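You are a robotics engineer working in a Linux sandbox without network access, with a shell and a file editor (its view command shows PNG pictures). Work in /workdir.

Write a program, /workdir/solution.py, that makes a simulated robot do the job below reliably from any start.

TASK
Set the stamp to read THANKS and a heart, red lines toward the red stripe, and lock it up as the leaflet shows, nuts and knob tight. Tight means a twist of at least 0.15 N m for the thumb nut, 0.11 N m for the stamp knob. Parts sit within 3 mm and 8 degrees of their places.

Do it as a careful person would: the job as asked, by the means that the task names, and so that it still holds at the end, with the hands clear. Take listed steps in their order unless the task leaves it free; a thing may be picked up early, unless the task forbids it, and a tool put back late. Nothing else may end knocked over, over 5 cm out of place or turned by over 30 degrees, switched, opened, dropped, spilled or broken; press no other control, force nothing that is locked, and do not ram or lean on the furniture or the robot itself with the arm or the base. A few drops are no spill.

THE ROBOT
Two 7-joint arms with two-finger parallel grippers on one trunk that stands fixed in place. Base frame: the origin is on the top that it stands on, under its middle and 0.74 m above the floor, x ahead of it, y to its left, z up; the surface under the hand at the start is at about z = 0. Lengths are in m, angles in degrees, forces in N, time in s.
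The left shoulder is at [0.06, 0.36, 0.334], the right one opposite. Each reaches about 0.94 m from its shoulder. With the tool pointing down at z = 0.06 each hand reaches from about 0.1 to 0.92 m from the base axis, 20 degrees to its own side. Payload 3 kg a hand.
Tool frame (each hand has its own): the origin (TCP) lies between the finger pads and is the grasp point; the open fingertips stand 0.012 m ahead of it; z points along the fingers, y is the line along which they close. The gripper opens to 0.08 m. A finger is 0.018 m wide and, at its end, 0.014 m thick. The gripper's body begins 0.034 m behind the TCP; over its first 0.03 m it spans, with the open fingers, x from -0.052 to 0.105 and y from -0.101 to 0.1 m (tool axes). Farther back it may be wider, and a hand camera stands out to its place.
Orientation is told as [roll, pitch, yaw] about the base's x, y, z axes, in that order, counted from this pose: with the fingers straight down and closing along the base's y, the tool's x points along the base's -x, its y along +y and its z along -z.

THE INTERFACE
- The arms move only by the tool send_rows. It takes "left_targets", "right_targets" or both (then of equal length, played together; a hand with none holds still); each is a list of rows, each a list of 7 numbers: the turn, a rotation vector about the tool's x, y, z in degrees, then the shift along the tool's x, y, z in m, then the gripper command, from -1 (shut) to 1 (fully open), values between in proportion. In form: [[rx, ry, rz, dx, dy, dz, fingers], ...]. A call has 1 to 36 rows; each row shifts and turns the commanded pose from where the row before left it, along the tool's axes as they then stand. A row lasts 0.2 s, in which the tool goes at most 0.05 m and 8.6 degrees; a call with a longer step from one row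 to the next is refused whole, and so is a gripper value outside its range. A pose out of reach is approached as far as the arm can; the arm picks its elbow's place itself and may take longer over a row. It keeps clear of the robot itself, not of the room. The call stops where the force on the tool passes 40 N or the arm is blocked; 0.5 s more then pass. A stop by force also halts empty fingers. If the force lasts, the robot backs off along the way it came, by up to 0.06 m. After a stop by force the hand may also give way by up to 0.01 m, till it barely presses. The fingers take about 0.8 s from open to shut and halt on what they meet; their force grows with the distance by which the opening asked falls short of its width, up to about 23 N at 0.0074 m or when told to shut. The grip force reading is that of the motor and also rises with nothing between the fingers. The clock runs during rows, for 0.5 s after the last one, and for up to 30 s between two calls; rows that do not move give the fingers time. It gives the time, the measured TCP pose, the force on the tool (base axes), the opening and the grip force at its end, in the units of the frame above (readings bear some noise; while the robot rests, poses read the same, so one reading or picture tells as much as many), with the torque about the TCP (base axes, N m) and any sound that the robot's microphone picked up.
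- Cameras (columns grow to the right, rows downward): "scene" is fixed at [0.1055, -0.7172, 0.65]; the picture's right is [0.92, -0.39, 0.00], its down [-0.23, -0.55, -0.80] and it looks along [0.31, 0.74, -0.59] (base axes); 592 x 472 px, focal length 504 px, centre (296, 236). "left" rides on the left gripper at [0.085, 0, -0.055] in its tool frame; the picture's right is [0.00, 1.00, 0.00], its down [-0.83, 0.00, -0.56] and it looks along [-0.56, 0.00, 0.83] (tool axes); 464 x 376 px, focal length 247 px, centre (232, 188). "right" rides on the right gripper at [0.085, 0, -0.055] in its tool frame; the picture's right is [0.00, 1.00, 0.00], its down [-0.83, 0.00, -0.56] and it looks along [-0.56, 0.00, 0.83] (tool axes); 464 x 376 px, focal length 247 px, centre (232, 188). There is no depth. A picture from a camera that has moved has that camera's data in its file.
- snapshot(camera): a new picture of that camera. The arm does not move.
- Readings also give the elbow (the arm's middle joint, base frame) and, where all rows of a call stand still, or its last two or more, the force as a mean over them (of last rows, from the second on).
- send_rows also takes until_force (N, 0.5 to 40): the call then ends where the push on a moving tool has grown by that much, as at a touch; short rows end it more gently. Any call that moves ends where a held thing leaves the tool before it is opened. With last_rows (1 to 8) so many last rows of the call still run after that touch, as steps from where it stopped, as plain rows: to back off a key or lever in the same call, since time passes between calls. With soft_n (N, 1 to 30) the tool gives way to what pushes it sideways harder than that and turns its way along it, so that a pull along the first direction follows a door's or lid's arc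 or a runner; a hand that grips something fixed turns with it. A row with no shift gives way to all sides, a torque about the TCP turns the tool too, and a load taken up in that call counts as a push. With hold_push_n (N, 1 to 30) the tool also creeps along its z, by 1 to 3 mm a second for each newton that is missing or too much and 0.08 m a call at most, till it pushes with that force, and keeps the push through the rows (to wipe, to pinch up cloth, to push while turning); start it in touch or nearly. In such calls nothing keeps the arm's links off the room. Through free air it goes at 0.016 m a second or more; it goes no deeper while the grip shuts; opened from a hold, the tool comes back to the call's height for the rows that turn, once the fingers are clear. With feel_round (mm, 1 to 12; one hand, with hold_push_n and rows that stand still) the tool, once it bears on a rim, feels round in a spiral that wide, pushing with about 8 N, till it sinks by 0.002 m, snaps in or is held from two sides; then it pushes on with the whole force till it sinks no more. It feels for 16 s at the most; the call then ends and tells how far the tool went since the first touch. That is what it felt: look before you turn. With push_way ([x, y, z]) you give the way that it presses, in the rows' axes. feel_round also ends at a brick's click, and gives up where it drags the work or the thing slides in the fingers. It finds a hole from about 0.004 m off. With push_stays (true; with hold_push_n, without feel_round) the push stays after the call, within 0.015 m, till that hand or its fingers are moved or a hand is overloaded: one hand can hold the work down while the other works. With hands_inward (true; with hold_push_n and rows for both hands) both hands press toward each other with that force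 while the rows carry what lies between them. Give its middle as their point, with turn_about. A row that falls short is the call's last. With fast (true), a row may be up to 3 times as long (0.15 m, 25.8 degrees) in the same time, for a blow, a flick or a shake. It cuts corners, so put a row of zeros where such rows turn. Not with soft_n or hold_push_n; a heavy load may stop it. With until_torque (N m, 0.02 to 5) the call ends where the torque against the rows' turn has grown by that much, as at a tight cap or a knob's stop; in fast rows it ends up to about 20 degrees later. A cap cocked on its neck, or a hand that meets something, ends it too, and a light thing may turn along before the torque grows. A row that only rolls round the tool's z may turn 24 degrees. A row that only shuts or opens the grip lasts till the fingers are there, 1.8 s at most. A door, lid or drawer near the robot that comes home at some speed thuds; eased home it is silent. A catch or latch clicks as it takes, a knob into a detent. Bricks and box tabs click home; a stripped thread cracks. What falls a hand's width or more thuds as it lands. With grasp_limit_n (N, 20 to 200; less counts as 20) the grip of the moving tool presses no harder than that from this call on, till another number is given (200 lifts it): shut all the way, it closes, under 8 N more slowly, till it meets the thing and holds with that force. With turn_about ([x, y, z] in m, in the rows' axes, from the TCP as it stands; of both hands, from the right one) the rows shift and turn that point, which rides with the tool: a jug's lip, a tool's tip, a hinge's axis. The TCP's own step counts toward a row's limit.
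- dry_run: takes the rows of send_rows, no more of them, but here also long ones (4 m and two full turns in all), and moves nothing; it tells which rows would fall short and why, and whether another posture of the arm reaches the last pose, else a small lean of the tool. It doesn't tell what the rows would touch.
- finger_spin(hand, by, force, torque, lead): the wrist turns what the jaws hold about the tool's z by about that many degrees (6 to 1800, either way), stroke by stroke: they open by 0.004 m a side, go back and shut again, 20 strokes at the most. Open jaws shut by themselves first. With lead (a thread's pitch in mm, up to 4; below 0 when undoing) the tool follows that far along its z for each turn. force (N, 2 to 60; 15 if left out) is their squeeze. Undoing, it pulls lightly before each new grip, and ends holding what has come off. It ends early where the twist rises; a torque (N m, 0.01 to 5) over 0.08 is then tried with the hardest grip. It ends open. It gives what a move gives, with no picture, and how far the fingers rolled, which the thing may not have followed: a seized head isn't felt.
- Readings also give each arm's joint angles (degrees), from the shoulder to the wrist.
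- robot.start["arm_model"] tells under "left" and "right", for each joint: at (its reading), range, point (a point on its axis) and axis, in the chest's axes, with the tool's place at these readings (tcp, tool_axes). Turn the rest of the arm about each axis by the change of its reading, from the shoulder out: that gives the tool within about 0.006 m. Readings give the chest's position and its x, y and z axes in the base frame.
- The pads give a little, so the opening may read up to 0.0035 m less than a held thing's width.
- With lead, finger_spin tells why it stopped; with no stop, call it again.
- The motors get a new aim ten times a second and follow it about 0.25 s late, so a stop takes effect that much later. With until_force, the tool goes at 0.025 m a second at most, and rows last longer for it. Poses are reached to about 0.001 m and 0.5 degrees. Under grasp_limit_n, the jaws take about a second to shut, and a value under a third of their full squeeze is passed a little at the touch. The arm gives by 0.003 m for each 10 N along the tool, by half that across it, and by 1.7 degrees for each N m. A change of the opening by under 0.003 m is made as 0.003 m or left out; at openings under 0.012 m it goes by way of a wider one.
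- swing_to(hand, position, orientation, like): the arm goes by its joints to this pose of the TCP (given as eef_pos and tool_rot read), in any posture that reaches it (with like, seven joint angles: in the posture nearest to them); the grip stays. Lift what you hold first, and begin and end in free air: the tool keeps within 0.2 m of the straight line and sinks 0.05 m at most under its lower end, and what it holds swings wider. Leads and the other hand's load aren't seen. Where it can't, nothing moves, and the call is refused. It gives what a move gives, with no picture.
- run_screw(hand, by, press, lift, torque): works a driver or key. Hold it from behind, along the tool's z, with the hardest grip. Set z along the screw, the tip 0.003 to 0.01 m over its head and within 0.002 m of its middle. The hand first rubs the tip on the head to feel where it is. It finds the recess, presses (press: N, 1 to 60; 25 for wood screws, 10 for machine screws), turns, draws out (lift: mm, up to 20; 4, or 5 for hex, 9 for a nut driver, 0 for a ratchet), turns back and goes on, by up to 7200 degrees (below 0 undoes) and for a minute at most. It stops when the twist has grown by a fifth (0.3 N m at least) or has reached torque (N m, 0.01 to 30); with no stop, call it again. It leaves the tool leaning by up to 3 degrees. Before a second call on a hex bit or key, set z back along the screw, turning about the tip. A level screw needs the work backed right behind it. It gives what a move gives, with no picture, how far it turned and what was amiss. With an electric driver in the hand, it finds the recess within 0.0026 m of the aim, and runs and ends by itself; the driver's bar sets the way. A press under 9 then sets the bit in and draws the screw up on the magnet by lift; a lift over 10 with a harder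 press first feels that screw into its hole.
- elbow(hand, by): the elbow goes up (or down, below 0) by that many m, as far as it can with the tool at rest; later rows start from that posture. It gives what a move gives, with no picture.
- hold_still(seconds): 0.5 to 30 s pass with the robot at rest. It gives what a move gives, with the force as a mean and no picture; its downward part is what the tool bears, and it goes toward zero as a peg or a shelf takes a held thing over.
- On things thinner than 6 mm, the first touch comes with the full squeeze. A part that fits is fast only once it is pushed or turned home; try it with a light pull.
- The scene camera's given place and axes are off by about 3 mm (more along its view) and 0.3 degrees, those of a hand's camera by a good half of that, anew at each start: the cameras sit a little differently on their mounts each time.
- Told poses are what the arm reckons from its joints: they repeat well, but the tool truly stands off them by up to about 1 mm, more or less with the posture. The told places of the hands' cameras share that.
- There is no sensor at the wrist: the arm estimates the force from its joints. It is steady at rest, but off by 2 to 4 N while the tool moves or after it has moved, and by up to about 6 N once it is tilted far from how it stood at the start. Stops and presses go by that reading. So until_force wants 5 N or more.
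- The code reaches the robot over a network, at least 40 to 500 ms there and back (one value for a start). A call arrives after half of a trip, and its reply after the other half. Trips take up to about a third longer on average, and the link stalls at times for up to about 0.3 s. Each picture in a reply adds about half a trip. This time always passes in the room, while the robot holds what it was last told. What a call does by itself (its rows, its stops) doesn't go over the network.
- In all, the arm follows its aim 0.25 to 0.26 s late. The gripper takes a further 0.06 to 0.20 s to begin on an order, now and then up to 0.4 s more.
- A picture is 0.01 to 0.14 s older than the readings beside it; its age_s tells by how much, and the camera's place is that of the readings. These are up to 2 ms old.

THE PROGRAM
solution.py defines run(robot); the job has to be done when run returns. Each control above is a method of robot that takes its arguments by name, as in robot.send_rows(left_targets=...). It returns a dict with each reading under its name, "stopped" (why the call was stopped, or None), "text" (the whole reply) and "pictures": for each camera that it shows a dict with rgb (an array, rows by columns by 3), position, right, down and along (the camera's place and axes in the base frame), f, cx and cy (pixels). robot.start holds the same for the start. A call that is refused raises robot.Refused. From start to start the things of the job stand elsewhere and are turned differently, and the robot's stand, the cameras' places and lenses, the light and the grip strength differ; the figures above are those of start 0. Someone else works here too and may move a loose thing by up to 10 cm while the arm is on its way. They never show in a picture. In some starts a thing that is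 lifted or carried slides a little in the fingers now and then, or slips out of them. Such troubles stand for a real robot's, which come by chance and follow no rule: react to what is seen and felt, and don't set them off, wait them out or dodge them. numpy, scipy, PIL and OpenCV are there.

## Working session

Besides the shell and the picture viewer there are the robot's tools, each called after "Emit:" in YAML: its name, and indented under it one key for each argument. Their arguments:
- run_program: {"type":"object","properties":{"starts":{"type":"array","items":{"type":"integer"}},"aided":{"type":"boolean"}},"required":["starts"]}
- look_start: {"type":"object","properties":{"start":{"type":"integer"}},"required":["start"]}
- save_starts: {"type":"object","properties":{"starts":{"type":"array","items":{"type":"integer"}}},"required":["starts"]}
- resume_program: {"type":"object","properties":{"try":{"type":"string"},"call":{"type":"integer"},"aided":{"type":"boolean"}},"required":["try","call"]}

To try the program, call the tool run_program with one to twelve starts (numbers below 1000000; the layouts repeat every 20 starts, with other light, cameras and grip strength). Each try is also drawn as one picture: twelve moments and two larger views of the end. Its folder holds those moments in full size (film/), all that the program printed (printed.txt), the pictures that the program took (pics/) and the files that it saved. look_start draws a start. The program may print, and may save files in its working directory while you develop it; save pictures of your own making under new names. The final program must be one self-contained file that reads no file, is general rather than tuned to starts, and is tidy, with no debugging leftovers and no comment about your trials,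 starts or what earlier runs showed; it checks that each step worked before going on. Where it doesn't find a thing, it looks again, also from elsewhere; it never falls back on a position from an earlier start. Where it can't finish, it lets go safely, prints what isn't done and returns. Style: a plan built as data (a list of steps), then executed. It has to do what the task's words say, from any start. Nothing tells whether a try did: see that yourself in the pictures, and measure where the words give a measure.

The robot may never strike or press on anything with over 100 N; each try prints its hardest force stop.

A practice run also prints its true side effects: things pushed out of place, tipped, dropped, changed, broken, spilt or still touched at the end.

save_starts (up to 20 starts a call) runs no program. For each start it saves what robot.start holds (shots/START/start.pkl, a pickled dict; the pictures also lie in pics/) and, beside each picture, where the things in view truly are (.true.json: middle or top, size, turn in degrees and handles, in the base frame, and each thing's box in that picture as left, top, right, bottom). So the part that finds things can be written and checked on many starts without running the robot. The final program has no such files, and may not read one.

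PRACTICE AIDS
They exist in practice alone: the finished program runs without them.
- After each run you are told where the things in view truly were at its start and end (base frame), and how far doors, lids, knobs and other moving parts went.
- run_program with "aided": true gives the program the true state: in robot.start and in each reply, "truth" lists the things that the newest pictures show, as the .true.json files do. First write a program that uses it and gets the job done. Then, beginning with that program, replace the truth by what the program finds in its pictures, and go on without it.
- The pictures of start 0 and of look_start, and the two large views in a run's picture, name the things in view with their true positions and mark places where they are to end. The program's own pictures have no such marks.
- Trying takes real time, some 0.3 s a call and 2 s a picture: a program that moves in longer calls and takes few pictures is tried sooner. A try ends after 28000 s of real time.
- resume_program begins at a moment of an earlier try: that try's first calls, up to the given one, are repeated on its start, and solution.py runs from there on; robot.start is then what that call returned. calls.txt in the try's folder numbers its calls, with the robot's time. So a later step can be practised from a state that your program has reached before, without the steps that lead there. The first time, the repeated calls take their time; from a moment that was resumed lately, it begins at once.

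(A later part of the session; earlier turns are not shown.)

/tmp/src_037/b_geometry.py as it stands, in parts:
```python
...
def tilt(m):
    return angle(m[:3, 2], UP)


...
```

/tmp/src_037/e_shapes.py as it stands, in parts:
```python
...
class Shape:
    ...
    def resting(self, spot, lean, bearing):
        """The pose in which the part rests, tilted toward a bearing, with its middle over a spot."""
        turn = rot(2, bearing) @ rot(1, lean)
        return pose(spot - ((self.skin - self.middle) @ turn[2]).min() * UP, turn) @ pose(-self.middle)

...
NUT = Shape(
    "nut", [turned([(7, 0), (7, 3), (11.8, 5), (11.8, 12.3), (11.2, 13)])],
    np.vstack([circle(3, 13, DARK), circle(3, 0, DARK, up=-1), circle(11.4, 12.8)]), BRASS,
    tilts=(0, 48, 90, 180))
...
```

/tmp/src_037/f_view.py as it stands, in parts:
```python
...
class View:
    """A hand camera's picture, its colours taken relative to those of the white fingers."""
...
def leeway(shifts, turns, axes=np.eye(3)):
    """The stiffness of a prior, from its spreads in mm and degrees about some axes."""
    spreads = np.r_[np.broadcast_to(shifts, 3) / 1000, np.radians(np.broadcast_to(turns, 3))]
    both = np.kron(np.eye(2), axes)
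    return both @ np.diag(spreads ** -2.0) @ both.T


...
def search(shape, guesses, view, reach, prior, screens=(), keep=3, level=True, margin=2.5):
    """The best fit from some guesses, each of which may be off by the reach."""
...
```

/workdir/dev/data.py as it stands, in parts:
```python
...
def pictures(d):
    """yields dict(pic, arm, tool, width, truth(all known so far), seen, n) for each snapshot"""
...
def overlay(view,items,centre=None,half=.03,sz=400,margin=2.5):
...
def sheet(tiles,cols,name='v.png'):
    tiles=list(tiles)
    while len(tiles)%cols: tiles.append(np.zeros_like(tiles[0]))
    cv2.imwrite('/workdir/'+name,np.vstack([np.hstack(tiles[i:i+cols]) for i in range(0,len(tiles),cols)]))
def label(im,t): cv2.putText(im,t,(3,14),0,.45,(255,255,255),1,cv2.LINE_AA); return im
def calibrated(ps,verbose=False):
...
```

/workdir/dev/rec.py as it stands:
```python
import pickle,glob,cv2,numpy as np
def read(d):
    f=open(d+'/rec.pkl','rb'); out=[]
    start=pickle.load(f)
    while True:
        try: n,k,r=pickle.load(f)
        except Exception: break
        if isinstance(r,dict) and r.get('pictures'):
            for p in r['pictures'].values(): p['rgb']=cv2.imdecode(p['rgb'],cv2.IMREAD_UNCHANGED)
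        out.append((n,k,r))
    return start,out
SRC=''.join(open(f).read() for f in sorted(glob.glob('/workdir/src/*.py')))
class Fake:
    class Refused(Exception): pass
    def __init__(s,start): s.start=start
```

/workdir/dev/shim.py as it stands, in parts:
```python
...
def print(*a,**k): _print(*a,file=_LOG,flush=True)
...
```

```bash
cd /workdir && for s in 96 89 90; do echo "== $s"; grep -v -E "^< look cpu|snapshot|swing_to|^< look_at_hold|hold support|^  #|^< survey|refit|^> take" runs/038_start$s/log.txt | sed -E 's/\|.*tilt/| tilt/' | cut -c1-160 | head -70; done
```

```text
== 96
#### case b
step set the A block
< find cpu1.6 A@[0.329,0.118,0.021]t0| tilt 0.0/0 yaw 110.5/111.0
stage: the block is no longer where it was
> recover
< find cpu48.6 block@[0.263,0.178,0.021]t180| tilt 180.0/180 yaw -112.4/-21.0
> set_down 
< find cpu3.8 A@[0.327,0.012,0.015]t90| tilt 90.0/90 yaw -150.8/-131.0
> push block 
push to frame 0.0377152985136741 True
< find cpu4.6 A@[0.355,0.016,0.015]t90| tilt 90.0/90 yaw -158.6/-92.0
> push block 
push to frame 0.01698898093915852 True
< find cpu0.7 A@[0.369,0.016,0.015]t90| tilt 90.0/90 yaw 31.9/-90.0
> do set the A block
< find cpu1.0 A@[0.368,0.016,0.015]t90| tilt 90.0/90 yaw -46.3/-90.0
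< choose_grip cpu12.0 left cost1.3 open0.044 z0.0200 lean0
> set_down 
< find cpu0.8 A@[0.292,0.023,0.015]t90| tilt 90.0/90 yaw 20.5/-91.0
< choose_grip cpu1.9 right cost11.0 open0.032 z0.0230 lean30
set the A block: the block is no longer where it was
> recover
< find cpu1.3 A@[0.293,0.022,0.015]t90| tilt 90.0/90 yaw -144.5/-91.0
< choose_grip cpu1.9 right cost10.6 open0.032 z0.0230 lean30
> set_down 
< find cpu1.7 A@[0.253,0.082,0.021]t0| tilt 0.0/0 yaw 29.6/30.0
< choose_grip cpu0.6 right cost1.1 open0.032 z0.0350 lean0
> seat set the A block 
> secure set the A block
< shows_in_place cpu0.1 True
done: set the A block
#### case n
< find cpu0.3 nut@[0.353,-0.079,0.012]t0| tilt 0.0/0 yaw 0.2/168.0
> set_down 
< find cpu2.0 nut@[0.303,-0.228,0.018]t90| tilt 90.0/90 yaw 179.8/0.0
< find cpu1.4 nut@[0.302,-0.228,0.018]t90| tilt 90.0/90 yaw 179.5/0.0
no way to lay
#### case k
< find cpu1.1 knob@[0.328,-0.305,0.028]t0| tilt 0.0/0 yaw -0.1/-90.0
> set_down 
< find cpu0.9 knob@[0.332,-0.021,0.022]t76| tilt 76.0/75 yaw -39.2/168.0
> push knob 
push to frame 0.02767723099950493 True
< find cpu1.3 knob@[0.355,-0.032,0.022]t76| tilt 76.0/76 yaw -123.5/148.0
> push knob 
push to frame 0.005295610124829524 True
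< find cpu0.7 knob@[0.356,-0.032,0.022]t76| tilt 76.0/76 yaw -124.0/147.0
> do tighten the knob
< find cpu0.8 knob@[0.356,-0.032,0.022]t76| tilt 76.0/76 yaw -124.0/147.0
< choose_grip cpu1.2 left cost9.3 open0.040 z0.0286 lean35
tighten the knob: the chosen grip on the knob is not clear
> recover
< find cpu0.8 knob@[0.356,-0.032,0.022]t76| tilt 76.0/76 yaw -124.0/147.0
< choose_grip cpu1.2 left cost9.7 open0.040 z0.0286 lean55
tighten the knob: the chosen grip on the knob is not clear
> recover
< find cpu0.8 knob@[0.356,-0.032,0.022]t76| tilt 76.0/76 yaw -123.9/147.0
< choose_grip cpu1.2 left cost11.7 open0.040 z0.0286 lean35
> set_down 
< find cpu1.5 knob@[0.292,-0.04,0.028]t0| tilt 0.0/0 yaw 119.7/40.0
< choose_grip cpu2.3 left cost0.9 open0.048 z0.0400 lean0
done: would seat
> put_back
real time 676.9335160255432 cpu 202.007430131
== 89
#### case b
step set the T block
< find cpu2.4 T@[0.476,0.176,0.021]t0| tilt 0.0/0 yaw -77.5/-77.0
no way to lay
#### case n
< find cpu0.9 nut@[0.327,0.005,0.012]t0| tilt 0.0/0 yaw 0.0/-118.0
> set_down 
stage: the right arm did not arrive: stopped (right hand): the held thing left the tool; the commanded pose is now the measured one
> recover
< find cpu2.9 nut@[0.377,-0.275,0.013]t48| tilt 48.0/48 yaw -88.0/-53.0
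> set_down 
< find cpu0.5 nut@[0.367,0.009,0.012]t0| tilt 0.0/167 yaw 0.0/6.0
stage: the fingers do not get down to the nut: stopped in row 13 (right hand): the force on the tool changed by as much as was asked; the commanded pose now lie
> recover
< find cpu0.7 nut@[0.366,0.01,0.012]t0| tilt 0.0/167 yaw 0.0/6.0
> set_down 
< find cpu4.9 nut@[0.346,-0.035,0.012]t0| tilt 0.0/0 yaw 0.0/-22.0
> set_down 
#### case k
< find cpu1.8 knob@[0.507,-0.209,0.022]t76| tilt 76.0/76 yaw 43.1/-137.0
> set_down 
< find cpu3.3 knob@[0.326,0.111,0.022]t76| tilt 76.0/76 yaw 46.0/-136.0
> push knob 
push to frame 0.03275614396925705 True
< find cpu3.2 knob@[0.346,0.115,0.022]t76| tilt 76.0/76 yaw 76.2/-137.0
> push knob 
push to frame 0.015884621428447963 True
< find cpu3.5 knob@[0.358,0.111,0.022]t76| tilt 76.0/74 yaw 64.5/-57.0
> do tighten the knob
< find cpu2.0 knob@[0.358,0.11,0.022]t76| tilt 76.0/74 yaw 64.9/-57.0
< choose_grip cpu13.6 None
> push knob 
tighten the knob: the knob had to be pushed into the open
> recover
< find cpu4.6 knob@[0.333,0.114,0.022]t76| tilt 76.0/76 yaw 56.7/-91.0
< choose_grip cpu2.0 right cost7.7 open0.048 z0.0246 lean35
> set_down 
< find cpu1.2 knob@[0.292,0.26,0.028]t0| tilt 0.0/0 yaw -179.9/9.0
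< choose_grip cpu1.4 right cost1.2 open0.048 z0.0400 lean0
done: would seat
> put_back
real time 551.4311871528625 cpu 167.622270314
== 90
#### case b
step set the T block
< find cpu5.1 T@[0.498,0.041,0.021]t0| tilt 0.0/0 yaw 160.4/160.0
no way to lay
#### case n
< find cpu0.5 nut@[0.324,-0.158,0.013]t0| tilt 0.0/0 yaw -0.1/-119.0
no way to lay
#### case k
< find cpu1.6 knob@[0.358,-0.227,0.022]t76| tilt 76.0/76 yaw -112.0/67.0
> set_down 
< find cpu0.7 knob@[0.323,0.006,0.022]t76| tilt 76.0/75 yaw -49.7/-168.0
> push knob 
push to frame 0.036851930674707864 True
< find cpu2.0 knob@[0.346,0.007,0.022]t76| tilt 76.0/75 yaw -68.8/172.0
> push knob 
push to frame 0.015099013341204729 True
< find cpu1.5 knob@[0.362,0.014,0.022]t76| tilt 76.0/74 yaw -62.8/59.0
> do tighten the knob
< find cpu1.4 knob@[0.362,0.013,0.022]t76| tilt 76.0/74 yaw -63.1/59.0
< choose_grip cpu12.0 None
> push knob 
tighten the knob: the knob had to be pushed into the open
> recover
< find cpu1.7 knob@[0.344,0.009,0.022]t76| tilt 76.0/76 yaw -56.4/91.0
< choose_grip cpu1.1 left cost8.7 open0.040 z0.0286 lean40
> set_down 
< find cpu1.4 knob@[0.292,0.001,0.028]t0| tilt 0.0/0 yaw 120.1/-68.0
< choose_grip cpu1.9 left cost0.8 open0.048 z0.0400 lean0
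tighten the knob: the knob is no longer where it was
> recover
< find cpu3.5 knob@[0.292,0.001,0.028]t0| tilt 0.0/0 yaw 0.0/-68.0
< choose_grip cpu2.0 left cost0.8 open0.048 z0.0400 lean0
tighten the knob: the knob is no longer where it was
> recover
< find cpu2.8 knob@[0.292,0.001,0.028]t0| tilt 0.0/0 yaw -0.0/-68.0
< choose_grip cpu1.9 left cost0.8 open0.048 z0.0400 lean0
done: would seat
> put_back
real time 362.6330111026764 cpu 113.891079881
```

```bash
cd /workdir && grep -n -B3 -A3 "0.0/167" runs/038_start89/log.txt | sed -E "s/ J\[[^]]*\]//" | cut -c1-200; ls runs/038_start89/pics | tr '\n' ' ' | cut -c1-1500; echo; grep -n -B6 "no longer where" runs/038_start90/log.txt | sed -E "s/ J\[[^]]*\]//" | cut -c1-160; cat src/e_shapes.py | sed -n 95,163p
```

```text
112-  #69 swing_to l t160 [0.4143,0.0083,0.0885] [0.2,24.1,0.1] F[-1.9,-0.1,0.0] w0.0799 dJ0  
113-  #70 snapshot left
114-< look cpu0.3 n13
115:< find cpu0.5 nut@[0.367,0.009,0.012]t0| thumb nut err(tool) [0.  0.3 2.8] tilt 0.0/167 yaw 0.0/6.0
116-> take nut tighten the left thumb nut
117-  #71 swing_to l t166 [0.3971,0.5959,0.3605] [-0.1,0.1,0.1] F[-0.4,-0.2,-0.5] w0.0799 dJ2  
118-  #72 swing_to r t169 [0.3667,0.0098,0.0733] [0.2,-29.7,179.8] F[1.5,-2.5,-0.4] w0.0799 dJ1  
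--
129-  #80 swing_to r t190 [0.4146,0.0088,0.0853] [0.1,24.1,0.0] F[0.1,-1.8,-1.1] w0.0799 dJ1  
130-  #81 snapshot right
131-< look cpu0.3 n13
132:< find cpu0.7 nut@[0.366,0.01,0.012]t0| thumb nut err(tool) [1.  0.6 3.2] tilt 0.0/167 yaw 0.0/6.0
133-> take nut tighten the left thumb nut
134-  #82 swing_to r t194 [0.3902,0.0091,0.0791] [8.1,-2.4,11.6] F[-0.9,-2.2,-1.3] w0.0799 dJ1  
135-  #83 swing_to r t196 [0.3658,0.0099,0.0727] [0.0,-29.9,22.5] F[0.7,-1.7,-1.2] w0.0799 dJ1  
000_left.json 000_left.png 000_right.json 000_right.png 000_scene.json 000_scene.png 012_left.json 012_left.png 015_left.json 015_left.png 017_left.json 017_left.png 020_left.json 020_left.png 023_left.json 023_left.png 026_left.json 026_left.png 029_left.json 029_left.png 031_left.json 031_left.png 034_left.json 034_left.png 037_left.json 037_left.png 039_left.json 039_left.png 042_left.json 042_left.png 045_left.json 045_left.png 049_right.json 049_right.png 056_right.json 056_right.png 058_right.json 058_right.png 065_right.json 065_right.png 070_left.json 070_left.png 076_left.json 076_left.png 079_left.json 079_left.png 081_left.json 081_left.png 091_left.json 091_left.png 095_right.json 095_right.png 105_right.json 105_right.png 108_right.json 108_right.png 114_right.json 114_right.png 116_right.json 116_right.png 120_right.json 120_right.png 129_right.json 129_right.png 131_right.json 131_right.png 134_right.json 134_right.png 139_right.json 139_right.png 141_right.json 141_right.png 145_right.json 145_right.png 156_right.json 156_right.png 158_right.json 158_right.png 164_right.json 164_right.png 166_right.json 166_right.png 169_right.json 169_right.png 178_right.json 178_right.png 188_right.json 188_right.png 198_right.json 198_right.png 201_right.json 201_right.png 213_right.json 213_right.png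 215_right.json 215_right.png 218_right.json 218_right.png 223_right.json 223_right.png 225_right.json 225_right.png 227_right.json 227_right.png 236_right.json 236_right.png 2

179-< find cpu1.4 knob@[0.292,0.001,0.028]t0| stamp knob err(tool) [0.6 0.  0.3] tilt 0.0/0 yaw 120.1/-68.0
180-> take knob tighten the knob
181-< choose_grip cpu1.9 left cost0.8 open0.048 z0.0400 lean0
182-  #110 swing_to l t260 [0.2928,0.0016,0.0899] [0.0,0.0,0.2] F[0.0,0.6,-0.4] w0.08 dJ2  
183-  #111 snapshot left
184-< look cpu2.3 n12
185:tighten the knob: the knob is no longer where it was
--
195-< find cpu3.5 knob@[0.292,0.001,0.028]t0| stamp knob err(tool) [ 0.5 -0.   0.2] tilt 0.0/0 yaw 0.0/-68.0
196-> take knob tighten the knob
197-< choose_grip cpu2.0 left cost0.8 open0.048 z0.0400 lean0
198-  #118 swing_to l t274 [0.2917,0.0009,0.0901] [0.0,-0.1,-45.4] F[0.3,0.5,-0.2] w0.08 dJ3  
199-  #119 snapshot left
200-< look cpu1.4 n12
201:tighten the knob: the knob is no longer where it was
    def outline(self, eye):
        """The samples of edges that face an eye, which is given in the part's axes."""
        sight = unit(eye - self.edges[:, POINT])
        a, b = ((self.edges[:, face] * sight).sum(1) for face in (FACE_A, FACE_B))
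        rows = [self.edges[a * b < 0 if self.is_clear else np.maximum(a, b) > 0.1]]
        rows += [silhouette(solid, eye, self.round_cue) for solid in self.solids if solid.profile is not None]
        return np.vstack(rows)

    def placed(self, at):
        return [solid.moved(at) for solid in self.solids]

    def resting(self, spot, lean, bearing):
        """The pose in which the part rests, tilted toward a bearing, with its middle over a spot."""
        turn = rot(2, bearing) @ rot(1, lean)
        return pose(spot - ((self.skin - self.middle) @ turn[2]).min() * UP, turn) @ pose(-self.middle)

    @cached_property
    def middle(self):
        return (self.skin.min(0) + self.skin.max(0)) / 2

    @cached_property
    def skin(self):
        """Points all over the part."""
        points = []
        for solid in self.solids:
            if solid.profile is None:
                local = lattice(-solid.half, solid.half, 0.006)
            else:
                local = np.vstack([rot(2, np.arange(0, 360, 30)) @ (r, 0, z) for r, z in solid.profile])
            points.append(apply(solid.at, local))
        return np.vstack(points)


WINDOWS = np.arange(-3, 4) * 21.0
STUDS = (-88.0, 88.0)
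BLOCK = Shape(
    "block", [box((-9, -9, 14), (9, 9, 30)), box((-7, -7, 0), (7, 7, 14))],
    np.vstack([cube_edges(8.72, 14, 29.8), cube_edges(6.88, 2, 14, with_top=False),
               rectangle((-8.2, -8.2), (8.2, 8.2), 30, BRIGHT),
               rectangle((-6.4, -6.4), (6.4, 6.4), 0.5, RED, side=1, up=-1)]), tilts=(0, 90, 180), enough=0.5)
NUT = Shape(
    "nut", [turned([(7, 0), (7, 3), (11.8, 5), (11.8, 12.3), (11.2, 13)])],
    np.vstack([circle(3, 13, DARK), circle(3, 0, DARK, up=-1), circle(11.4, 12.8)]), BRASS,
    tilts=(0, 48, 90, 180))
KNOB = Shape(
    "knob", [turned([(10.7, 0), (10.7, 3), (7.7, 9.6), (7.4, 14.3), (16.4, 26), (16.5, 36.5), (12.6, 41), (8.5, 44)])],
    circle(3, 0, DARK, up=-1), tilts=(0, 76, 180))
PLATE = Shape(
    "plate", [box((-102, -18, 0), (102, 18, 6)), turned([(5, 6), (5, 8), (3, 8.1), (3, 16.3), (2.3, 17)])],
    np.vstack([rectangle((-102, -18), (102, 18), z, BLUE, side=1, up=up, step=4.0) for z, up in ((0, -1), (6, 1))]),
    BRASS, is_clear=True)
KNOB_STUD = Shape("stud", PLATE.solids[1:], round_cue=BRASS)
FRAME = Shape(
    "frame", [box((-102, -20, 0), (102, 20, 14))]
    + [turned([(8, 14), (8, 30), (3, 30.1), (3, 44.2), (2.3, 44.9)], x) for x in STUDS],
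    np.vstack([rectangle((-102, -20), (102, 20), 14, side=1, step=5.0),
               rectangle((-60, -18.4), (60, -14.6), 14, RED, step=5.0)]
              + [rectangle((x - 7.25, -7.25), (x + 7.25, 7.25), 14, DARK, step=5.0) for x in WINDOWS]))


def pads_shape(opening):
    """The edges of the fingers' dark pads, in the tool's axes."""
    edges, x, rear, tip, back = [], 8.8, -7.9, 9.8, -5.6
    for side in (-1, 1):
        inner, outer = side * (500 * opening + 2.5), side * (500 * opening + 9.4)
        edges += [segment((x, inner, tip), (x, outer - side, tip), -UP, (1, 0, 0), (1, 0, 0), DARK, 1),
                  segment((rear, inner, back), (rear, outer - 2 * side, back), (1, 0, 0), -UP, -UP, DARK, 1),
                  segment((x, outer, tip - 1), (x, outer, back + 2), (0, -side, 0), (1, 0, 0), (1, 0, 0), DARK, 1)]
    return Shape("pads", [], np.vstack(edges))
```

```bash
cd /workdir && python3 - <<'E'
from PIL import Image
fs=['038_start89/pics/070_left','038_start89/pics/076_left','038_start89/pics/081_left','038_start89/pics/105_right','038_start90/pics/111_left','038_start90/pics/119_left']
import glob
print(sorted(glob.glob('runs/038_start90/pics/1*.png')))
E
grep -n snapshot runs/038_start89/calls.txt | sed -n 14,26p | cut -c1-80; sed -n 100,175p runs/038_start89/log.txt | sed -E "s/ J\[[^]]*\]//" | cut -c1-150
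```

```text
['runs/038_start90/pics/112_left.png', 'runs/038_start90/pics/114_left.png', 'runs/038_start90/pics/120_left.png', 'runs/038_start90/pics/122_left.png', 'runs/038_start90/pics/126_left.png', 'runs/038_start90/pics/136_left.png', 'runs/038_start90/pics/138_left.png', 'runs/038_start90/pics/143_left.png', 'runs/038_start90/pics/145_left.png', 'runs/038_start90/pics/147_left.png', 'runs/038_start90/pics/152_left.png', 'runs/038_start90/pics/154_left.png', 'runs/038_start90/pics/156_left.png', 'runs/038_start90/pics/162_left.png', 'runs/038_start90/pics/164_left.png']
37:37 92.0 s snapshot
42:42 102.4 s snapshot
44:44 105.4 s snapshot
49:49 115.8 s snapshot
53:53 127.1 s snapshot
58:58 137.7 s snapshot
60:60 140.7 s snapshot
62:62 144.6 s snapshot
70:70 160.2 s snapshot
73:73 169.2 s snapshot
81:81 189.6 s snapshot
84:84 195.9 s snapshot
89:89 207.4 s snapshot
> set_down 
  #61 swing_to l t144 [0.3081,-0.0557,0.0745] [0.1,37.2,-44.9] F[-0.4,-1.1,-0.2] w0.0216 dJ0  
  #62 snapshot left
  hold support 0.70 moved [-0.  0. -0.] 0.1deg
< look_at_hold cpu0.3 [ 9.5 -0.7 13.5] ax[-52.9   0. ] | thumb nut err(tool) [ 2.2 -1.8 -1.4] tilt 90.1/90 yaw -175.6/44.0
< look cpu2.2 n13
  #63 send_rows l t148 [0.3079,-0.0553,0.0738] [0.0,37.2,-45.0] F[-0.5,-0.8,-0.2] w0.0216  
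  #64 send_rows l t150 [0.3077,-0.0553,0.0318] [0.0,37.2,-45.1] F[-0.7,-0.5,0.3] w0.0216 {'until_force': 10} 
  #65 send_rows l t153 [0.3078,-0.0556,0.0241] [0.0,37.2,-45.1] F[-1.5,0.5,4.0] w0.0216 {'until_force': 5} 
  #66 send_rows l t154 [0.3078,-0.0556,0.0241] [0.0,37.2,-45.1] F[-0.9,-0.5,0.5] w0.0375  
  #67 send_rows l t156 [0.3077,-0.0554,0.0838] [0.0,37.1,-45.0] F[0.4,-0.9,0.0] w0.0375  
  #68 send_rows l t158 [0.3078,-0.0554,0.0837] [0.0,37.2,-45.0] F[0.6,-0.8,0.2] w0.0799  
  #69 swing_to l t160 [0.4143,0.0083,0.0885] [0.2,24.1,0.1] F[-1.9,-0.1,0.0] w0.0799 dJ0  
  #70 snapshot left
< look cpu0.3 n13
< find cpu0.5 nut@[0.367,0.009,0.012]t0| thumb nut err(tool) [0.  0.3 2.8] tilt 0.0/167 yaw 0.0/6.0
> take nut tighten the left thumb nut
  #71 swing_to l t166 [0.3971,0.5959,0.3605] [-0.1,0.1,0.1] F[-0.4,-0.2,-0.5] w0.0799 dJ2  
  #72 swing_to r t169 [0.3667,0.0098,0.0733] [0.2,-29.7,179.8] F[1.5,-2.5,-0.4] w0.0799 dJ1  
  #73 snapshot right
< look cpu2.4 n13
  #74 send_rows r t176 [0.3669,0.0094,0.073] [0.3,-29.7,179.6] F[1.1,-1.8,-0.3] w0.037  
  #75 send_rows r t177 [0.3668,0.0094,0.0584] [0.2,-29.7,179.7] F[-1.1,-0.8,0.7] w0.037  
  #76 send_rows r t180 [0.367,0.0095,0.0269] [0.2,-29.6,179.6] F[0.2,-0.3,1.5] w0.037 {'until_force': 8} ["stopped in row 13 (right hand): the force o
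stage: the fingers do not get down to the nut: stopped in row 13 (right hand): the force on the tool changed by as much as was asked; the commanded po
> recover
  #77 send_rows r t182 [0.3666,0.0096,0.0849] [0.2,-29.7,179.6] F[-1.5,-3.4,-1.2] w0.037  
  #78 send_rows r t183 [0.3666,0.0096,0.0847] [0.2,-29.7,179.6] F[-1.5,-3.5,-1.2] w0.0799  
  #79 swing_to r t187 [0.3905,0.0087,0.1002] [26.9,0.2,89.8] F[-0.1,0.3,0.9] w0.0799 dJ1  
  #80 swing_to r t190 [0.4146,0.0088,0.0853] [0.1,24.1,0.0] F[0.1,-1.8,-1.1] w0.0799 dJ1  
  #81 snapshot right
< look cpu0.3 n13
< find cpu0.7 nut@[0.366,0.01,0.012]t0| thumb nut err(tool) [1.  0.6 3.2] tilt 0.0/167 yaw 0.0/6.0
> take nut tighten the left thumb nut
  #82 swing_to r t194 [0.3902,0.0091,0.0791] [8.1,-2.4,11.6] F[-0.9,-2.2,-1.3] w0.0799 dJ1  
  #83 swing_to r t196 [0.3658,0.0099,0.0727] [0.0,-29.9,22.5] F[0.7,-1.7,-1.2] w0.0799 dJ1  
  #84 snapshot right
< look cpu1.8 n13
  #85 send_rows r t202 [0.3658,0.0098,0.0726] [-0.1,-30.0,22.5] F[0.3,-1.1,-0.7] w0.0381  
  #86 send_rows r t203 [0.3661,0.0091,0.0579] [-0.1,-30.0,22.5] F[1.1,-1.0,0.2] w0.0381  
  #87 send_rows r t206 [0.3652,0.0095,0.0232] [-0.1,-30.0,22.5] F[0.8,-1.5,0.8] w0.0381 {'until_force': 8} 
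  #88 send_rows r t207 [0.3651,0.0094,0.0234] [-0.1,-30.0,22.5] F[1.4,-1.4,1.6] w0.0216  
  #89 snapshot right
  hold support 0.57 moved [-0.2 -0.   0.2] 0.0deg
< look_at_hold cpu0.3 [ 7.8 -0.  15.6] ax[-30.   -0.1] | thumb nut err(tool) [2.1 0.1 1.7] tilt 0.0/164 yaw 0.0/-3.0
  #90 send_rows r t210 [0.3649,0.0096,0.0727] [-0.1,-29.9,22.5] F[0.4,-0.6,-0.4] w0.0216  
  #91 snapshot right
  hold support 0.60 moved [-0.  -0.2 -0. ] 0.1deg
< look_at_hold cpu0.3 [ 7.8 -0.2 15.6] ax[-30.   -0.2] | thumb nut err(tool) [2.5 0.2 2.2] tilt 0.2/164 yaw 0.0/-3.0
< look cpu0.3 n13
> set_down 
  #92 swing_to r t214 [0.3603,-0.0135,0.0761] [-20.0,27.2,110.4] F[-0.4,0.4,-1.3] w0.0216 dJ2  
  #93 swing_to r t216 [0.3531,-0.042,0.0803] [-0.2,59.9,134.8] F[1.8,-0.1,0.3] w0.0216 dJ2  
  #94 snapshot right
  hold support 0.55 moved [0.  0.1 0. ] 0.1deg
< look_at_hold cpu0.3 [ 7.8 -0.  15.6] ax[-30.   -0.1] | thumb nut err(tool) [ 2.3 -0.1  1.5] tilt 89.9/106 yaw 45.1/76.0
< look cpu1.9 n13
  #95 send_rows r t219 [0.3531,-0.042,0.0802] [-0.3,59.8,134.7] F[1.8,-0.2,0.3] w0.0216  
  #96 send_rows r t221 [0.3532,-0.0424,0.0377] [-0.3,59.8,134.7] F[0.2,-2.4,1.5] w0.0216 {'until_force': 10} 
  #97 send_rows r t224 [0.3535,-0.0426,0.0289] [-0.2,59.8,134.7] F[-0.5,-0.3,0.1] w0.0216 {'until_force': 5} 
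  #98 send_rows r t225 [0.3535,-0.0426,0.0289] [-0.2,59.8,134.7] F[-0.4,-0.3,0.4] w0.0375  
  #99 send_rows r t227 [0.3529,-0.0428,0.0927] [-0.2,59.8,134.8] F[-1.7,-0.8,-1.4] w0.0375  
  #100 send_rows r t229 [0.353,-0.0426,0.0926] [-0.3,59.8,134.7] F[-1.8,-0.8,-1.4] w0.0799  
  #101 swing_to r t231 [0.4038,-0.0267,0.1008] [0.0,23.9,30.0] F[-2.6,-2.4,-1.1] w0.0799 dJ1  
  #102 snapshot right
< look cpu3.1 n13
  #103 swing_to r t236 [0.3946,-0.0367,0.0854] [-0.1,24.0,-0.1] F[1.4,-0.5,1.1] w0.0799 dJ0  
  #104 snapshot right
< look cpu1.4 n13
< find cpu4.9 nut@[0.346,-0.035,0.012]t0| thumb nut err(tool) [-0.5 -0.2  0.4] tilt 0.0/0 yaw 0.0/-22.0
> take nut tighten the left thumb nut
  #105 swing_to r t246 [0.3459,-0.0347,0.073] [0.2,-30.1,-157.6] F[-0.3,-0.5,-1.5] w0.0799 dJ1  
  #106 snapshot right
< look cpu0.1 n13
  #107 send_rows r t251 [0.346,-0.0348,0.0729] [0.2,-30.1,-157.7] F[-0.3,-0.5,-1.5] w0.0375  
  #108 send_rows r t252 [0.347,-0.0353,0.0579] [0.2,-30.1,-157.7] F[-0.1,0.4,0.8] w0.0375  
```

```bash
cd /workdir && cat dev/data.py | head -40; cat dev/recon.py | head -60; cat src/f_view.py
```

```text
import sys;sys.path.insert(0,'/workdir/dev')
from rec import *
exec(SRC)
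np.set_printoptions(precision=4,suppress=True,linewidth=200)
def pictures(d):
    """yields dict(pic, arm, tool, width, truth(all known so far), seen, n) for each snapshot"""
    st,calls=read(d); rd=dict(st); out=[]; known={}
    mounts={a:inverse(pose(st[a+'_eef_pos'],Rotation.from_euler('xyz',st[a+'_tool_rot'],degrees=True).as_matrix()@DOWNWARD))@told_pose(st['pictures'][a]) for a in('left','right')}
    for i,(n,k,r) in enumerate(calls):
        if not isinstance(r,dict): continue
        if n=='snapshot':
            a=k['camera']
            if a=='scene': continue
            p=r['pictures'][a]
            out.append(dict(pic=p,arm=a,tool=pose(rd[a+'_eef_pos'],Rotation.from_euler('xyz',rd[a+'_tool_rot'],degrees=True).as_matrix()@DOWNWARD),mount=mounts[a],width=rd[a+'_width'],seen=r.get('truth',[]),n=i+1,dir=d))
        else: rd.update(r)
    return st,out
def overlay(view,items,centre=None,half=.03,sz=400,margin=2.5):
    uv=view.project(np.array(centre)); d=(np.array(centre)-view.eye)@view.camera[:3,2]; r=half*view.focal/max(d,.01); k=sz/2/r
    M=np.array([[k,0,sz/2-uv[0]*k+.5*k-.5],[0,k,sz/2-uv[1]*k+.5*k-.5]])
    im=cv2.warpAffine(view.rgb,M,(sz,sz),flags=cv2.INTER_CUBIC)
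    im=np.clip(im*(225/max(np.percentile(im,99),.2)),0,255).astype(np.uint8)[:,:,::-1].copy()
    col=[(0,255,255),(255,255,0),(255,0,255),(0,255,0),(255,0,0),(0,0,255)]
    for it in items:
        t=Trace(view,it[0],it[1],it[2] if len(it)>2 else (),margin)
        for p,c in zip((t.pixels-uv)*k+sz/2-.5,t.cues): cv2.circle(im,(int(p[0]*8),int(p[1]*8)),10,col[c],-1,cv2.LINE_AA,3)
    return im
def sheet(tiles,cols,name='v.png'):
    tiles=list(tiles)
    while len(tiles)%cols: tiles.append(np.zeros_like(tiles[0]))
    cv2.imwrite('/workdir/'+name,np.vstack([np.hstack(tiles[i:i+cols]) for i in range(0,len(tiles),cols)]))
def label(im,t): cv2.putText(im,t,(3,14),0,.45,(255,255,255),1,cv2.LINE_AA); return im
def calibrated(ps,verbose=False):
    mounts={}
    for a in('left','right'):
        Q=[P for P in ps if P['arm']==a and P['width']>.07][:3]
        if not Q: continue
        offs=[]
        for P in Q:
            v=View(P['pic'],P['tool'],P['mount'],P['width']); sh=pads_shape(P['width'])
import sys;sys.path.insert(0,'/workdir/dev')
from plan0 import *
import json
def view_of(f,mount,opening=.08):
    j=json.load(open(f[:-4]+'.json')); j['rgb']=cv2.imread(f)[...,::-1]
    cam=told_pose(j); return View(j,cam@inverse(mount),mount,opening)


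# ---------------------------------------------------------------- pictures

FINGER_PIECES = ([(0, 0.012), (0.0135, 0.012), (0.0145, -0.0055), (0, -0.0055)],
                 [(0.007, -0.005), (0.015, -0.005), (0.027, -0.022), (0.015, -0.022)],
                 [(0.009, -0.021), (0.027, -0.021), (0.04, -0.036), (0.009, -0.036)])
WHITE_SPOTS = ((0.013, -0.01), (0.014, -0.0115), (0.015, -0.013), (0.017, -0.016))
RAY_STEPS = np.array([1.5, 3, 5, 8, 12, 17, 23, 30, 38, 48])[:, None, None] / 1000


def told_pose(picture):
    axes = np.array([picture["right"], picture["down"], picture["along"]], float).T
    return pose(picture["position"], Rotation.from_matrix(axes).as_matrix())


def sample(image, pixels):
    """Interpolated values of an image at an array of pixels."""
    flat = (pixels.reshape(-1, 2) - 0.5).astype(np.float32)
    rows = np.pad(flat, ((0, 64 - len(flat) % 64), (0, 0))).reshape(-1, 64, 2)
    values = cv2.remap(image, rows, None, cv2.INTER_LINEAR, borderMode=cv2.BORDER_REPLICATE)
    return values.reshape((-1,) + image.shape[2:])[:len(flat)].reshape(pixels.shape[:-1] + image.shape[2:])


def blurred(image, sigma):
    return cv2.GaussianBlur(image, (0, 0), sigma)


def gradient(image):
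    return np.dstack([cv2.Scharr(image, cv2.CV_32F, *order) / 32 for order in ((1, 0), (0, 1))])


class View:
    """A hand camera's picture, its colours taken relative to those of the white fingers."""

    def __init__(self, picture, tool, mount, opening):
        self.tool, self.opening, self.camera = tool, opening, tool @ mount
        self.focal, self.centre = picture["f"], np.array([picture["cx"], picture["cy"]])
        raw = np.asarray(picture["rgb"], np.float32)[..., :3] + 2
        spots = [(0.0095, side * (opening / 2 + y), z) for side in (-1, 1) for y, z in WHITE_SPOTS]
        self.rgb = raw / np.median(sample(blurred(raw, 1.5), self.project(apply(tool, spots))), axis=0)
        logs = np.log(blurred(self.rgb, 0.9))
        self.redness, self.blueness = logs[..., 0] - logs[..., 1], logs[..., 2] - logs[..., 1]
        self.lightness = logs.mean(2)

    @property
    def eye(self):
        return self.camera[:3, 3]

    def project(self, points):
        local = (points - self.eye) @ self.camera[:3, :3]
        return self.centre + self.focal * local[..., :2] / np.maximum(local[..., 2:], 1e-4)

    def on_level(self, pixels, height):
        """Where the rays through some pixels meet a level plane."""
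        pixels = (np.asarray(pixels) - self.centre) / self.focal
        rays = np.concatenate([pixels, np.ones_like(pixels[..., :1])], -1) @ self.camera[:3, :3].T
        return self.eye + rays * (height - self.eye[2]) / np.minimum(rays[..., 2:], -1e-3)

    def doubt(self, point):
        """How far off this view may place something that rests at a point."""
        sight = self.eye - point
        return 0.001 + 0.008 * (sight @ sight) / max(sight[2], 0.001)

    def shows(self, points, screens=(), margin=2.5):
        """Which points lie in the picture, behind none of the solids and a margin off the fingers."""
        pixels = self.project(points)
        shown = (sample(self.free, pixels) >= margin) & ((pixels > 2) & (pixels < 2 * self.centre - 2)).all(1)
        rays = points[shown] + RAY_STEPS * unit(self.eye - points[shown])
        shown[shown] = clearance(screens, rays, 0).min(0) > -0.0004
        return shown

    @cached_property
    def free(self):
        """Each pixel's distance from the fingers and the picture's border."""
        mask = np.zeros(self.rgb.shape[:2], np.uint8)
        mask[1:-1, 1:-1] = 1
        for side, piece in itertools.product((-1, 1), FINGER_PIECES):
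            corners = [(x, side * (self.opening / 2 + y), z) for x in (-0.0095, 0.0095) for y, z in piece]
            hull = cv2.convexHull(self.project(apply(self.tool, corners)).astype(np.int32))
            cv2.fillConvexPoly(mask, hull, 0)
        return cv2.distanceTransform(mask, cv2.DIST_L2, 3)

    @cached_property
    def slopes(self):
        """For each cue, the gradient of what it names; for any edge, with its angle doubled."""
        red, green, blue = cv2.split(blurred(self.rgb, 0.5))
        light = 0.3 * red + 0.5 * green + 0.2 * blue
        level = blurred(light, 4) + 0.1
        bright, reds, yellows = (gradient(channel) / level[..., None] for channel in
                                 (light, blurred(red - green, 0.6), blurred(green - blue, 0.6)))
        doubled = sum(weight * (g[..., 0] + 1j * g[..., 1]) ** 2
                      for weight, g in ((1, bright), (3, reds), (3, yellows)))
        doubled /= np.sqrt(np.abs(doubled)) + 1e-9
        return [np.dstack([doubled.real, doubled.imag]) / 0.05, bright / 0.06, -bright / 0.06,
                reds / 0.04, yellows / 0.025, gradient(blurred(self.blueness, 1.2)) / 0.004]

    @cached_property
    def directions(self):
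        """The slopes with their strength levelled off at 1."""
        return np.array([slope / np.sqrt(1 + (slope ** 2).sum(2, keepdims=True)) for slope in self.slopes])


# ---------------------------------------------------------------- fitting shapes to pictures

class Trace:
    """The edges of a posed shape that a view should show."""

    def __init__(self, view, shape, at, screens=(), margin=2.5):
        rows = shape.outline(apply(inverse(at), view.eye))
        points = apply(at, rows[:, POINT])
        tangents, sight = rows[:, TANGENT] @ at[:3, :3].T, unit(view.eye - points)
        pixels = view.project(points)
        weights = np.linalg.norm(np.cross(tangents, sight), axis=1)
        shown = weights > 0.25
        expected = weights[shown].sum()
        shown &= view.shows(points, [*screens, *shape.placed(at)[shape.is_clear:]], margin)
        rows, points, tangents, pixels = rows[shown], points[shown], tangents[shown], pixels[shown]
        normals = unit(view.project(points + 1e-4 * tangents) - pixels)[:, ::-1] * (1, -1)
        inward = view.project(points + 1e-4 * rows[:, INWARD] @ at[:3, :3].T) - pixels
        normals *= np.where((normals * inward).sum(1, keepdims=True) < 0, -1, 1)
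        self.view, self.points, self.pixels, self.normals = view, points, pixels, normals
        self.cues, self.weights = rows[:, CUE].astype(int), weights[shown]
        self.share = self.weights.sum() / max(expected, 1)
        doubled = np.stack([normals[:, 0] ** 2 - normals[:, 1] ** 2, 2 * normals.prod(1)], 1)
        self.wanted = np.where(self.cues[:, None] == ANY, doubled, normals)

    def support(self):
        """How well the picture bears the edges out, from about 0 to 1."""
        strength = self.profiles(np.array([-0.5, 0, 0.5]), self.view.directions).max(1)
        return float(strength @ self.weights / (self.weights.sum() + 3))

    def profiles(self, offsets, fields):
        pixels = self.pixels[:, None] + offsets[:, None] * self.normals[:, None]
        found = np.zeros(pixels.shape)
        for cue in np.unique(self.cues):
            found[self.cues == cue] = sample(fields[cue], pixels[self.cues == cue])
        return (found * self.wanted[:, None]).sum(2)

    def best_shift(self, reach):
        """The best support within some pixels, and the shift that gives it."""
        steps = np.arange(-int(reach), int(reach) + 1, 1 + int(reach) // 14)
        shifts = np.stack(np.meshgrid(steps, steps), -1).reshape(-1, 2)
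        fields = self.view.directions
        x, y = np.clip(self.pixels.astype(int)[:, None] + shifts, 0, np.array(fields.shape[2:0:-1]) - 1).T
        scores = (fields[self.cues, y, x] * self.wanted).sum(2) @ self.weights / (self.weights.sum() + 3)
        return float(scores.max()), shifts[scores.argmax()]

    def misses(self, reach):
        """How far the likeliest edge lies from each sample along its normal, and a weight."""
        offsets = np.arange(-2 * np.ceil(reach) - 4, 2 * np.ceil(reach) + 5) / 2
        p = self.profiles(offsets, self.view.slopes)
        middle = p[:, 2:-2]
        strength = np.maximum(middle, 0) ** 2 / (1 + middle ** 2)
        peaks = (middle >= p[:, 1:-3]) & (middle >= p[:, 3:-1])
        merit = peaks * strength * np.exp(-(offsets[2:-2] / reach) ** 2)
        each, best = np.arange(len(p)), merit.argmax(1)
        before, at, after = (p[each, best + i] for i in (0, 2, 4))
        fine = np.clip((after - before) / np.maximum(2 * (2 * at - before - after), 1e-6), -0.5, 0.5)
        return offsets[best + 2] + fine, self.weights * (peaks * strength)[each, best]

    def slope(self, origin):
        """How far the samples move along their normals with a shift and a turn of the shape."""
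        view = self.view
        depth = (self.points - view.eye) @ view.camera[:3, 2]
        back = -((self.pixels - view.centre) * self.normals).sum(1)
        rates = np.c_[view.focal * self.normals, back] @ view.camera[:3, :3].T / depth[:, None]
        return np.hstack([rates, np.cross(self.points - origin, rates)])


def leeway(shifts, turns, axes=np.eye(3)):
    """The stiffness of a prior, from its spreads in mm and degrees about some axes."""
    spreads = np.r_[np.broadcast_to(shifts, 3) / 1000, np.radians(np.broadcast_to(turns, 3))]
    both = np.kron(np.eye(2), axes)
    return both @ np.diag(spreads ** -2.0) @ both.T


def fit(shape, at, view, prior, screens=(), reaches=(3, 2, 1.2), margin=2.5):
    """Draws a pose onto the edges in a view; gives it with its support."""
    start = at
    for reach in reaches:
        trace = Trace(view, shape, at, screens, margin)
        slope, (misses, weights) = trace.slope(at[:3, 3]), trace.misses(reach)
        drift = np.r_[at[:3, 3] - start[:3, 3], Rotation.from_matrix(at[:3, :3] @ start[:3, :3].T).as_rotvec()]
        step = np.zeros(6)
        for _ in range(4):
            weighted = slope.T * weights / (1 + (2 * (misses - slope @ step) / reach) ** 2) ** 2
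            step = np.linalg.solve(weighted @ slope + prior, weighted @ misses - prior @ drift)
        at = nudged(at, step)
    return at, Trace(view, shape, at, screens, margin).support()


def search(shape, guesses, view, reach, prior, screens=(), keep=3, level=True, margin=2.5):
    """The best fit from some guesses, each of which may be off by the reach."""
    ranked = []
    for at in guesses:
        trace = Trace(view, shape, at, screens, margin)
        if trace.share < 0.15:
            continue
        middle = trace.points.mean(0)
        depth = (middle - view.eye) @ view.camera[:3, 2]
        score, shift = trace.best_shift(reach * view.focal / depth)
        if level:
            by = view.on_level(view.project(middle) + shift, middle[2]) - middle
        else:
            by = view.camera[:3, :2] @ shift * depth / view.focal
        ranked.append((score, shifted(at, by)))
    ranked.sort(key=lambda pair: -pair[0])
    fits = [fit(shape, at, view, prior, screens, margin=margin) for _, at in ranked[:keep]]
    return max(fits, key=lambda pair: pair[1], default=(guesses[0], 0.0))
```

```bash
cd /workdir && cat > dev/t_upside.py <<'E'
import sys;sys.path.insert(0,'/workdir/dev')
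from data import *
st,ps=pictures('runs/038_start89'); M=calibrated(ps)
tiles=[]
for P in ps:
    if P['n'] in (70,73,81,84,89,104):
        v=View(P['pic'],P['tool'],M[P['arm']] if isinstance(M,dict) else P['mount'],P['width'])
        c=np.array([.366,.009,.014]) if P['n']<100 else np.array([.346,-.035,.012])
        t=min([t for t in P['seen'] if 'nut' in t['name']],key=lambda t:np.linalg.norm(c-t['centre']))
        print(P['n'],{k:t[k] for k in t if k in('centre','tilt','yaw','foot_top_z')})
        out=[]
        for lean in (0,180):
            g=[NUT.resting(np.r_[c[:2],.006],lean,0)]
            at,s=search(NUT,g,v,.006,leeway((5,5,.5),(3,3,8)))
            at2,s2=search(NUT,g,v,.006,leeway((5,5,3),(12,12,8)))
            out.append(f'{lean}: {s:.2f} t{tilt(at):.0f} / {s2:.2f} t{tilt(at2):.0f}')
        print('   ',out)
        tiles.append(label(overlay(v,[],c,.03,300),str(P['n'])))
sheet(tiles,3)
E
python3 dev/t_upside.py
```

```text
70 {'centre': [0.368, 0.009, 0.015], 'yaw': 6.0, 'tilt': 167, 'foot_top_z': [0.006, 0.024]}
    ['0: 0.82 t0 / 0.84 t13', '180: 0.86 t179 / 0.93 t169']
73 {'centre': [0.368, 0.009, 0.015], 'yaw': 6.0, 'tilt': 167, 'foot_top_z': [0.006, 0.024]}
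    ['0: 0.40 t1 / 0.41 t3', '180: 0.59 t179 / 0.62 t168']
81 {'centre': [0.368, 0.009, 0.015], 'yaw': 6.0, 'tilt': 167, 'foot_top_z': [0.006, 0.024]}
    ['0: 0.89 t1 / 0.90 t4', '180: 0.89 t179 / 0.93 t168']
84 {'centre': [0.368, 0.009, 0.015], 'yaw': 6.0, 'tilt': 167, 'foot_top_z': [0.006, 0.024]}
    ['0: 0.76 t5 / 0.77 t10', '180: 0.83 t179 / 0.89 t166']
89 {'centre': [0.367, 0.01, 0.015], 'yaw': -3.0, 'tilt': 164, 'foot_top_z': [0.005, 0.026]}
    ['0: 0.56 t3 / 0.50 t5', '180: 0.43 t179 / 0.50 t174']
104 {'centre': [0.346, -0.035, 0.013], 'yaw': -22.0, 'tilt': 0, 'foot_top_z': [0.006, 0.019]}
    ['0: 0.95 t0 / 0.95 t3', '180: 0.67 t179 / 0.67 t177']
```

View /workdir/v.png

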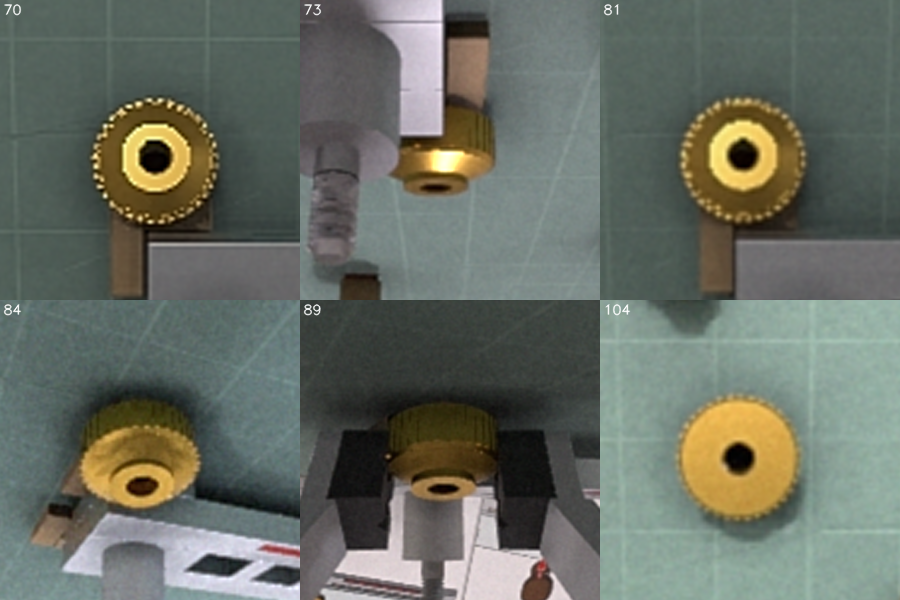

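```bash
cd /workdir && sed -n 1,95p src/e_shapes.py; sed -n 40,60p dev/data.py; ls -d runs/*/rec.pkl | cut -d/ -f2 | cut -d_ -f1 | uniq -c | tr '\n' ' '
```

```text
# ---------------------------------------------------------------- shapes and their edges

ANY, BRIGHT, DARK, RED, BRASS, BLUE = range(6)
POINT, TANGENT, INWARD, FACE_A, FACE_B = (slice(i, i + 3) for i in range(0, 15, 3))
CUE = 15


def edge_rows(points, tangent, inward, face_a, face_b, cue):
    """Samples of an edge. The cue names what the side called inward has more of."""
    columns = np.broadcast_arrays(points, tangent, inward, face_a, face_b)
    return np.hstack(columns + (np.full((len(points), 1), cue),))


def segment(start, end, inward, face_a, face_b, cue=ANY, step=2.0):
    """Samples between two points given in mm."""
    start, end = np.array(start, float), np.array(end, float)
    count = max(2, round(np.linalg.norm(end - start) / step))
    points = start + np.outer((np.arange(count) + 0.5) / count, end - start)
    return edge_rows(points / 1000, unit(end - start), inward, face_a, face_b, cue)


def rectangle(low, high, z, cue=ANY, side=0, up=1, step=2.0):
    """The rim of a level face; side is 1 on a body, -1 round a hole and 0 round a print."""
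    corners = [(low[0], low[1], z), (high[0], low[1], z), (high[0], high[1], z), (low[0], high[1], z)]
    rows = []
    for start, end in zip(corners, corners[1:] + corners[:1]):
        inward = np.cross(UP, unit(np.subtract(end, start)))
        rows.append(segment(start, end, inward, up * UP, -inward if side > 0 else up * UP, cue, step))
    return np.vstack(rows)


def cube_edges(half, bottom, top, with_top=True):
    rows = [rectangle((-half, -half), (half, half), bottom, side=1, up=-1)]
    if with_top:
        rows.append(rectangle((-half, -half), (half, half), top, side=1))
    for x, y in itertools.product((-1, 1), repeat=2):
        rows.append(segment((x * half, y * half, bottom), (x * half, y * half, top),
                            (-x, -y, 0), (x, 0, 0), (0, y, 0)))
    return np.vstack(rows)


def circle(radius, z, cue=ANY, up=1, x=0.0, is_rim=False, step=2.0):
    a = np.linspace(0, 2 * np.pi, max(12, round(2 * np.pi * radius / step)), endpoint=False)
    out = np.stack([np.cos(a), np.sin(a), 0 * a], 1)
    return edge_rows((radius * out + (x, 0, z)) / 1000, np.cross(UP, out), -out, up * UP,
                     out if is_rim else up * UP, cue)


def silhouette(solid, eye, cue):
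    """The outline of a turned body as an eye sees it, both in the part's axes."""
    profile = np.vstack([(0, solid.profile[0, 1]), solid.profile, (0, solid.profile[-1, 1])])
    eye = eye - solid.at[:3, 3]
    far, bearing = np.hypot(eye[0], eye[1]), np.arctan2(eye[1], eye[0])
    along = np.diff(profile, axis=0)
    normals = unit(along[:, ::-1] * (1, -1))

    def facing(i, a):
        return normals[i, 0] * (far * np.cos(a) - profile[i, 0]) + normals[i, 1] * (eye[2] - profile[i, 1])

    def lifted(pairs, a):
        r, z, a = np.broadcast_arrays(pairs[..., 0], pairs[..., 1], a + bearing)
        return np.stack([r * np.cos(a), r * np.sin(a), z], -1)

    rows = [np.zeros((0, 16))]
    for i in range(1, len(along)):
        if normals[i - 1, 0] * normals[i, 1] > normals[i - 1, 1] * normals[i, 0]:
            a = np.linspace(-np.pi, np.pi, max(12, round(profile[i, 0] * 3200)), endpoint=False)
            a = a[facing(i - 1, a) * facing(i, a) < 0]
            rows.append(edge_rows(lifted(profile[i], a), lifted(np.array([1, 0]), a + np.pi / 2),
                                  -lifted(normals[i - 1] + normals[i], a), 0 * UP, 0 * UP, cue))
        count = round(np.linalg.norm(along[i]) / 0.0018)
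        if count and facing(i, 0) * facing(i, np.pi) < 0:
            a = np.arccos(-facing(i, np.pi / 2) / (normals[i, 0] * far))
            pairs = profile[i] + np.outer((np.arange(count) + 0.5) / count, along[i])
            rows += [edge_rows(lifted(pairs, b), lifted(unit(along[i]), b), -lifted(normals[i], b),
                               0 * UP, 0 * UP, cue) for b in (a, -a)]
    rows = np.vstack(rows)
    rows[:, POINT] += solid.at[:3, 3]
    return rows


@dataclass(eq=False)
class Shape:
    """A part's bodies and edges, the origin amid its underside, and the tilts it can rest at."""
    name: str
    solids: list
    edges: np.ndarray = field(default_factory=lambda: np.zeros((0, 16)))
    round_cue: int = ANY
    is_clear: bool = False
    tilts: tuple = (0,)
    enough: float = 0.66

    def outline(self, eye):
            v=View(P['pic'],P['tool'],P['mount'],P['width']); sh=pads_shape(P['width'])
            at,s=search(sh,[shifted(v.tool,d*v.camera[:3,2]) for d in np.arange(-.01,.0101,.0005)],v,.005,leeway(4,.001),level=False,margin=0)
            offs.append(np.r_[(inverse(v.tool)@at)[:3,3],s/1000])
        if verbose: print(Q[0]['dir'][-7:],a,(np.array(offs)*1000).round(2).tolist())
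        mounts[a]=shifted(Q[0]['mount'],-np.median(offs,0)[:3])
    for P in ps: P['view']=View(P['pic'],P['tool'],mounts.get(P['arm'],P['mount']),P['width'])
    return ps
def truth_of(st,ps):
    K={}
    for t in st.get('truth',[])+[t for P in ps for t in P['seen']]: K.setdefault(t['name']+(str(round(t['centre'][1],1)) if 'nut' in t['name'] else ''),t)
    return K
def true_pose(t):
    c=t['centre']; z=t['foot_top_z'][0]
    return pose((c[0],c[1],z),rot(2,t['yaw']))
def frame_pose(st,ps): return true_pose(truth_of(st,ps)['stamp frame'])
def inview(v,c,m=25):
    c=np.array(c); return (c-v.eye)@v.camera[:3,2]>0 and sample(v.free,v.project(c[None]))[0]>m
def state(name,n):
    S=pickle.load(open(f'/tmp/state_{name}_{n}.pkl','rb')); job=Job(Fake(S['start'])); job.arms[0].readings.update(S['readings']); SH={s.name:s for s in(BLOCK,NUT,KNOB,PLATE)}
    for a,m in zip(job.arms,S['mounts']): a.mount=m; a.aim=a.tool; job.arm=a if a.name==S['arm'] else job.arm
    job.bench.frame=S['frame']; job.bench.things=[Thing(**dict(t,shape=SH[t['shape']])) for t in S['things']]
      1 007       1 008       4 009       1 010       1 011       1 012       1 013       1 014       1 015      12 016       2 017       4 018      10 019       1 020      12 021      12 022      12 028      12 029      12 030       1 033       1 034       4 035       5 036       3 037       3 038 
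```

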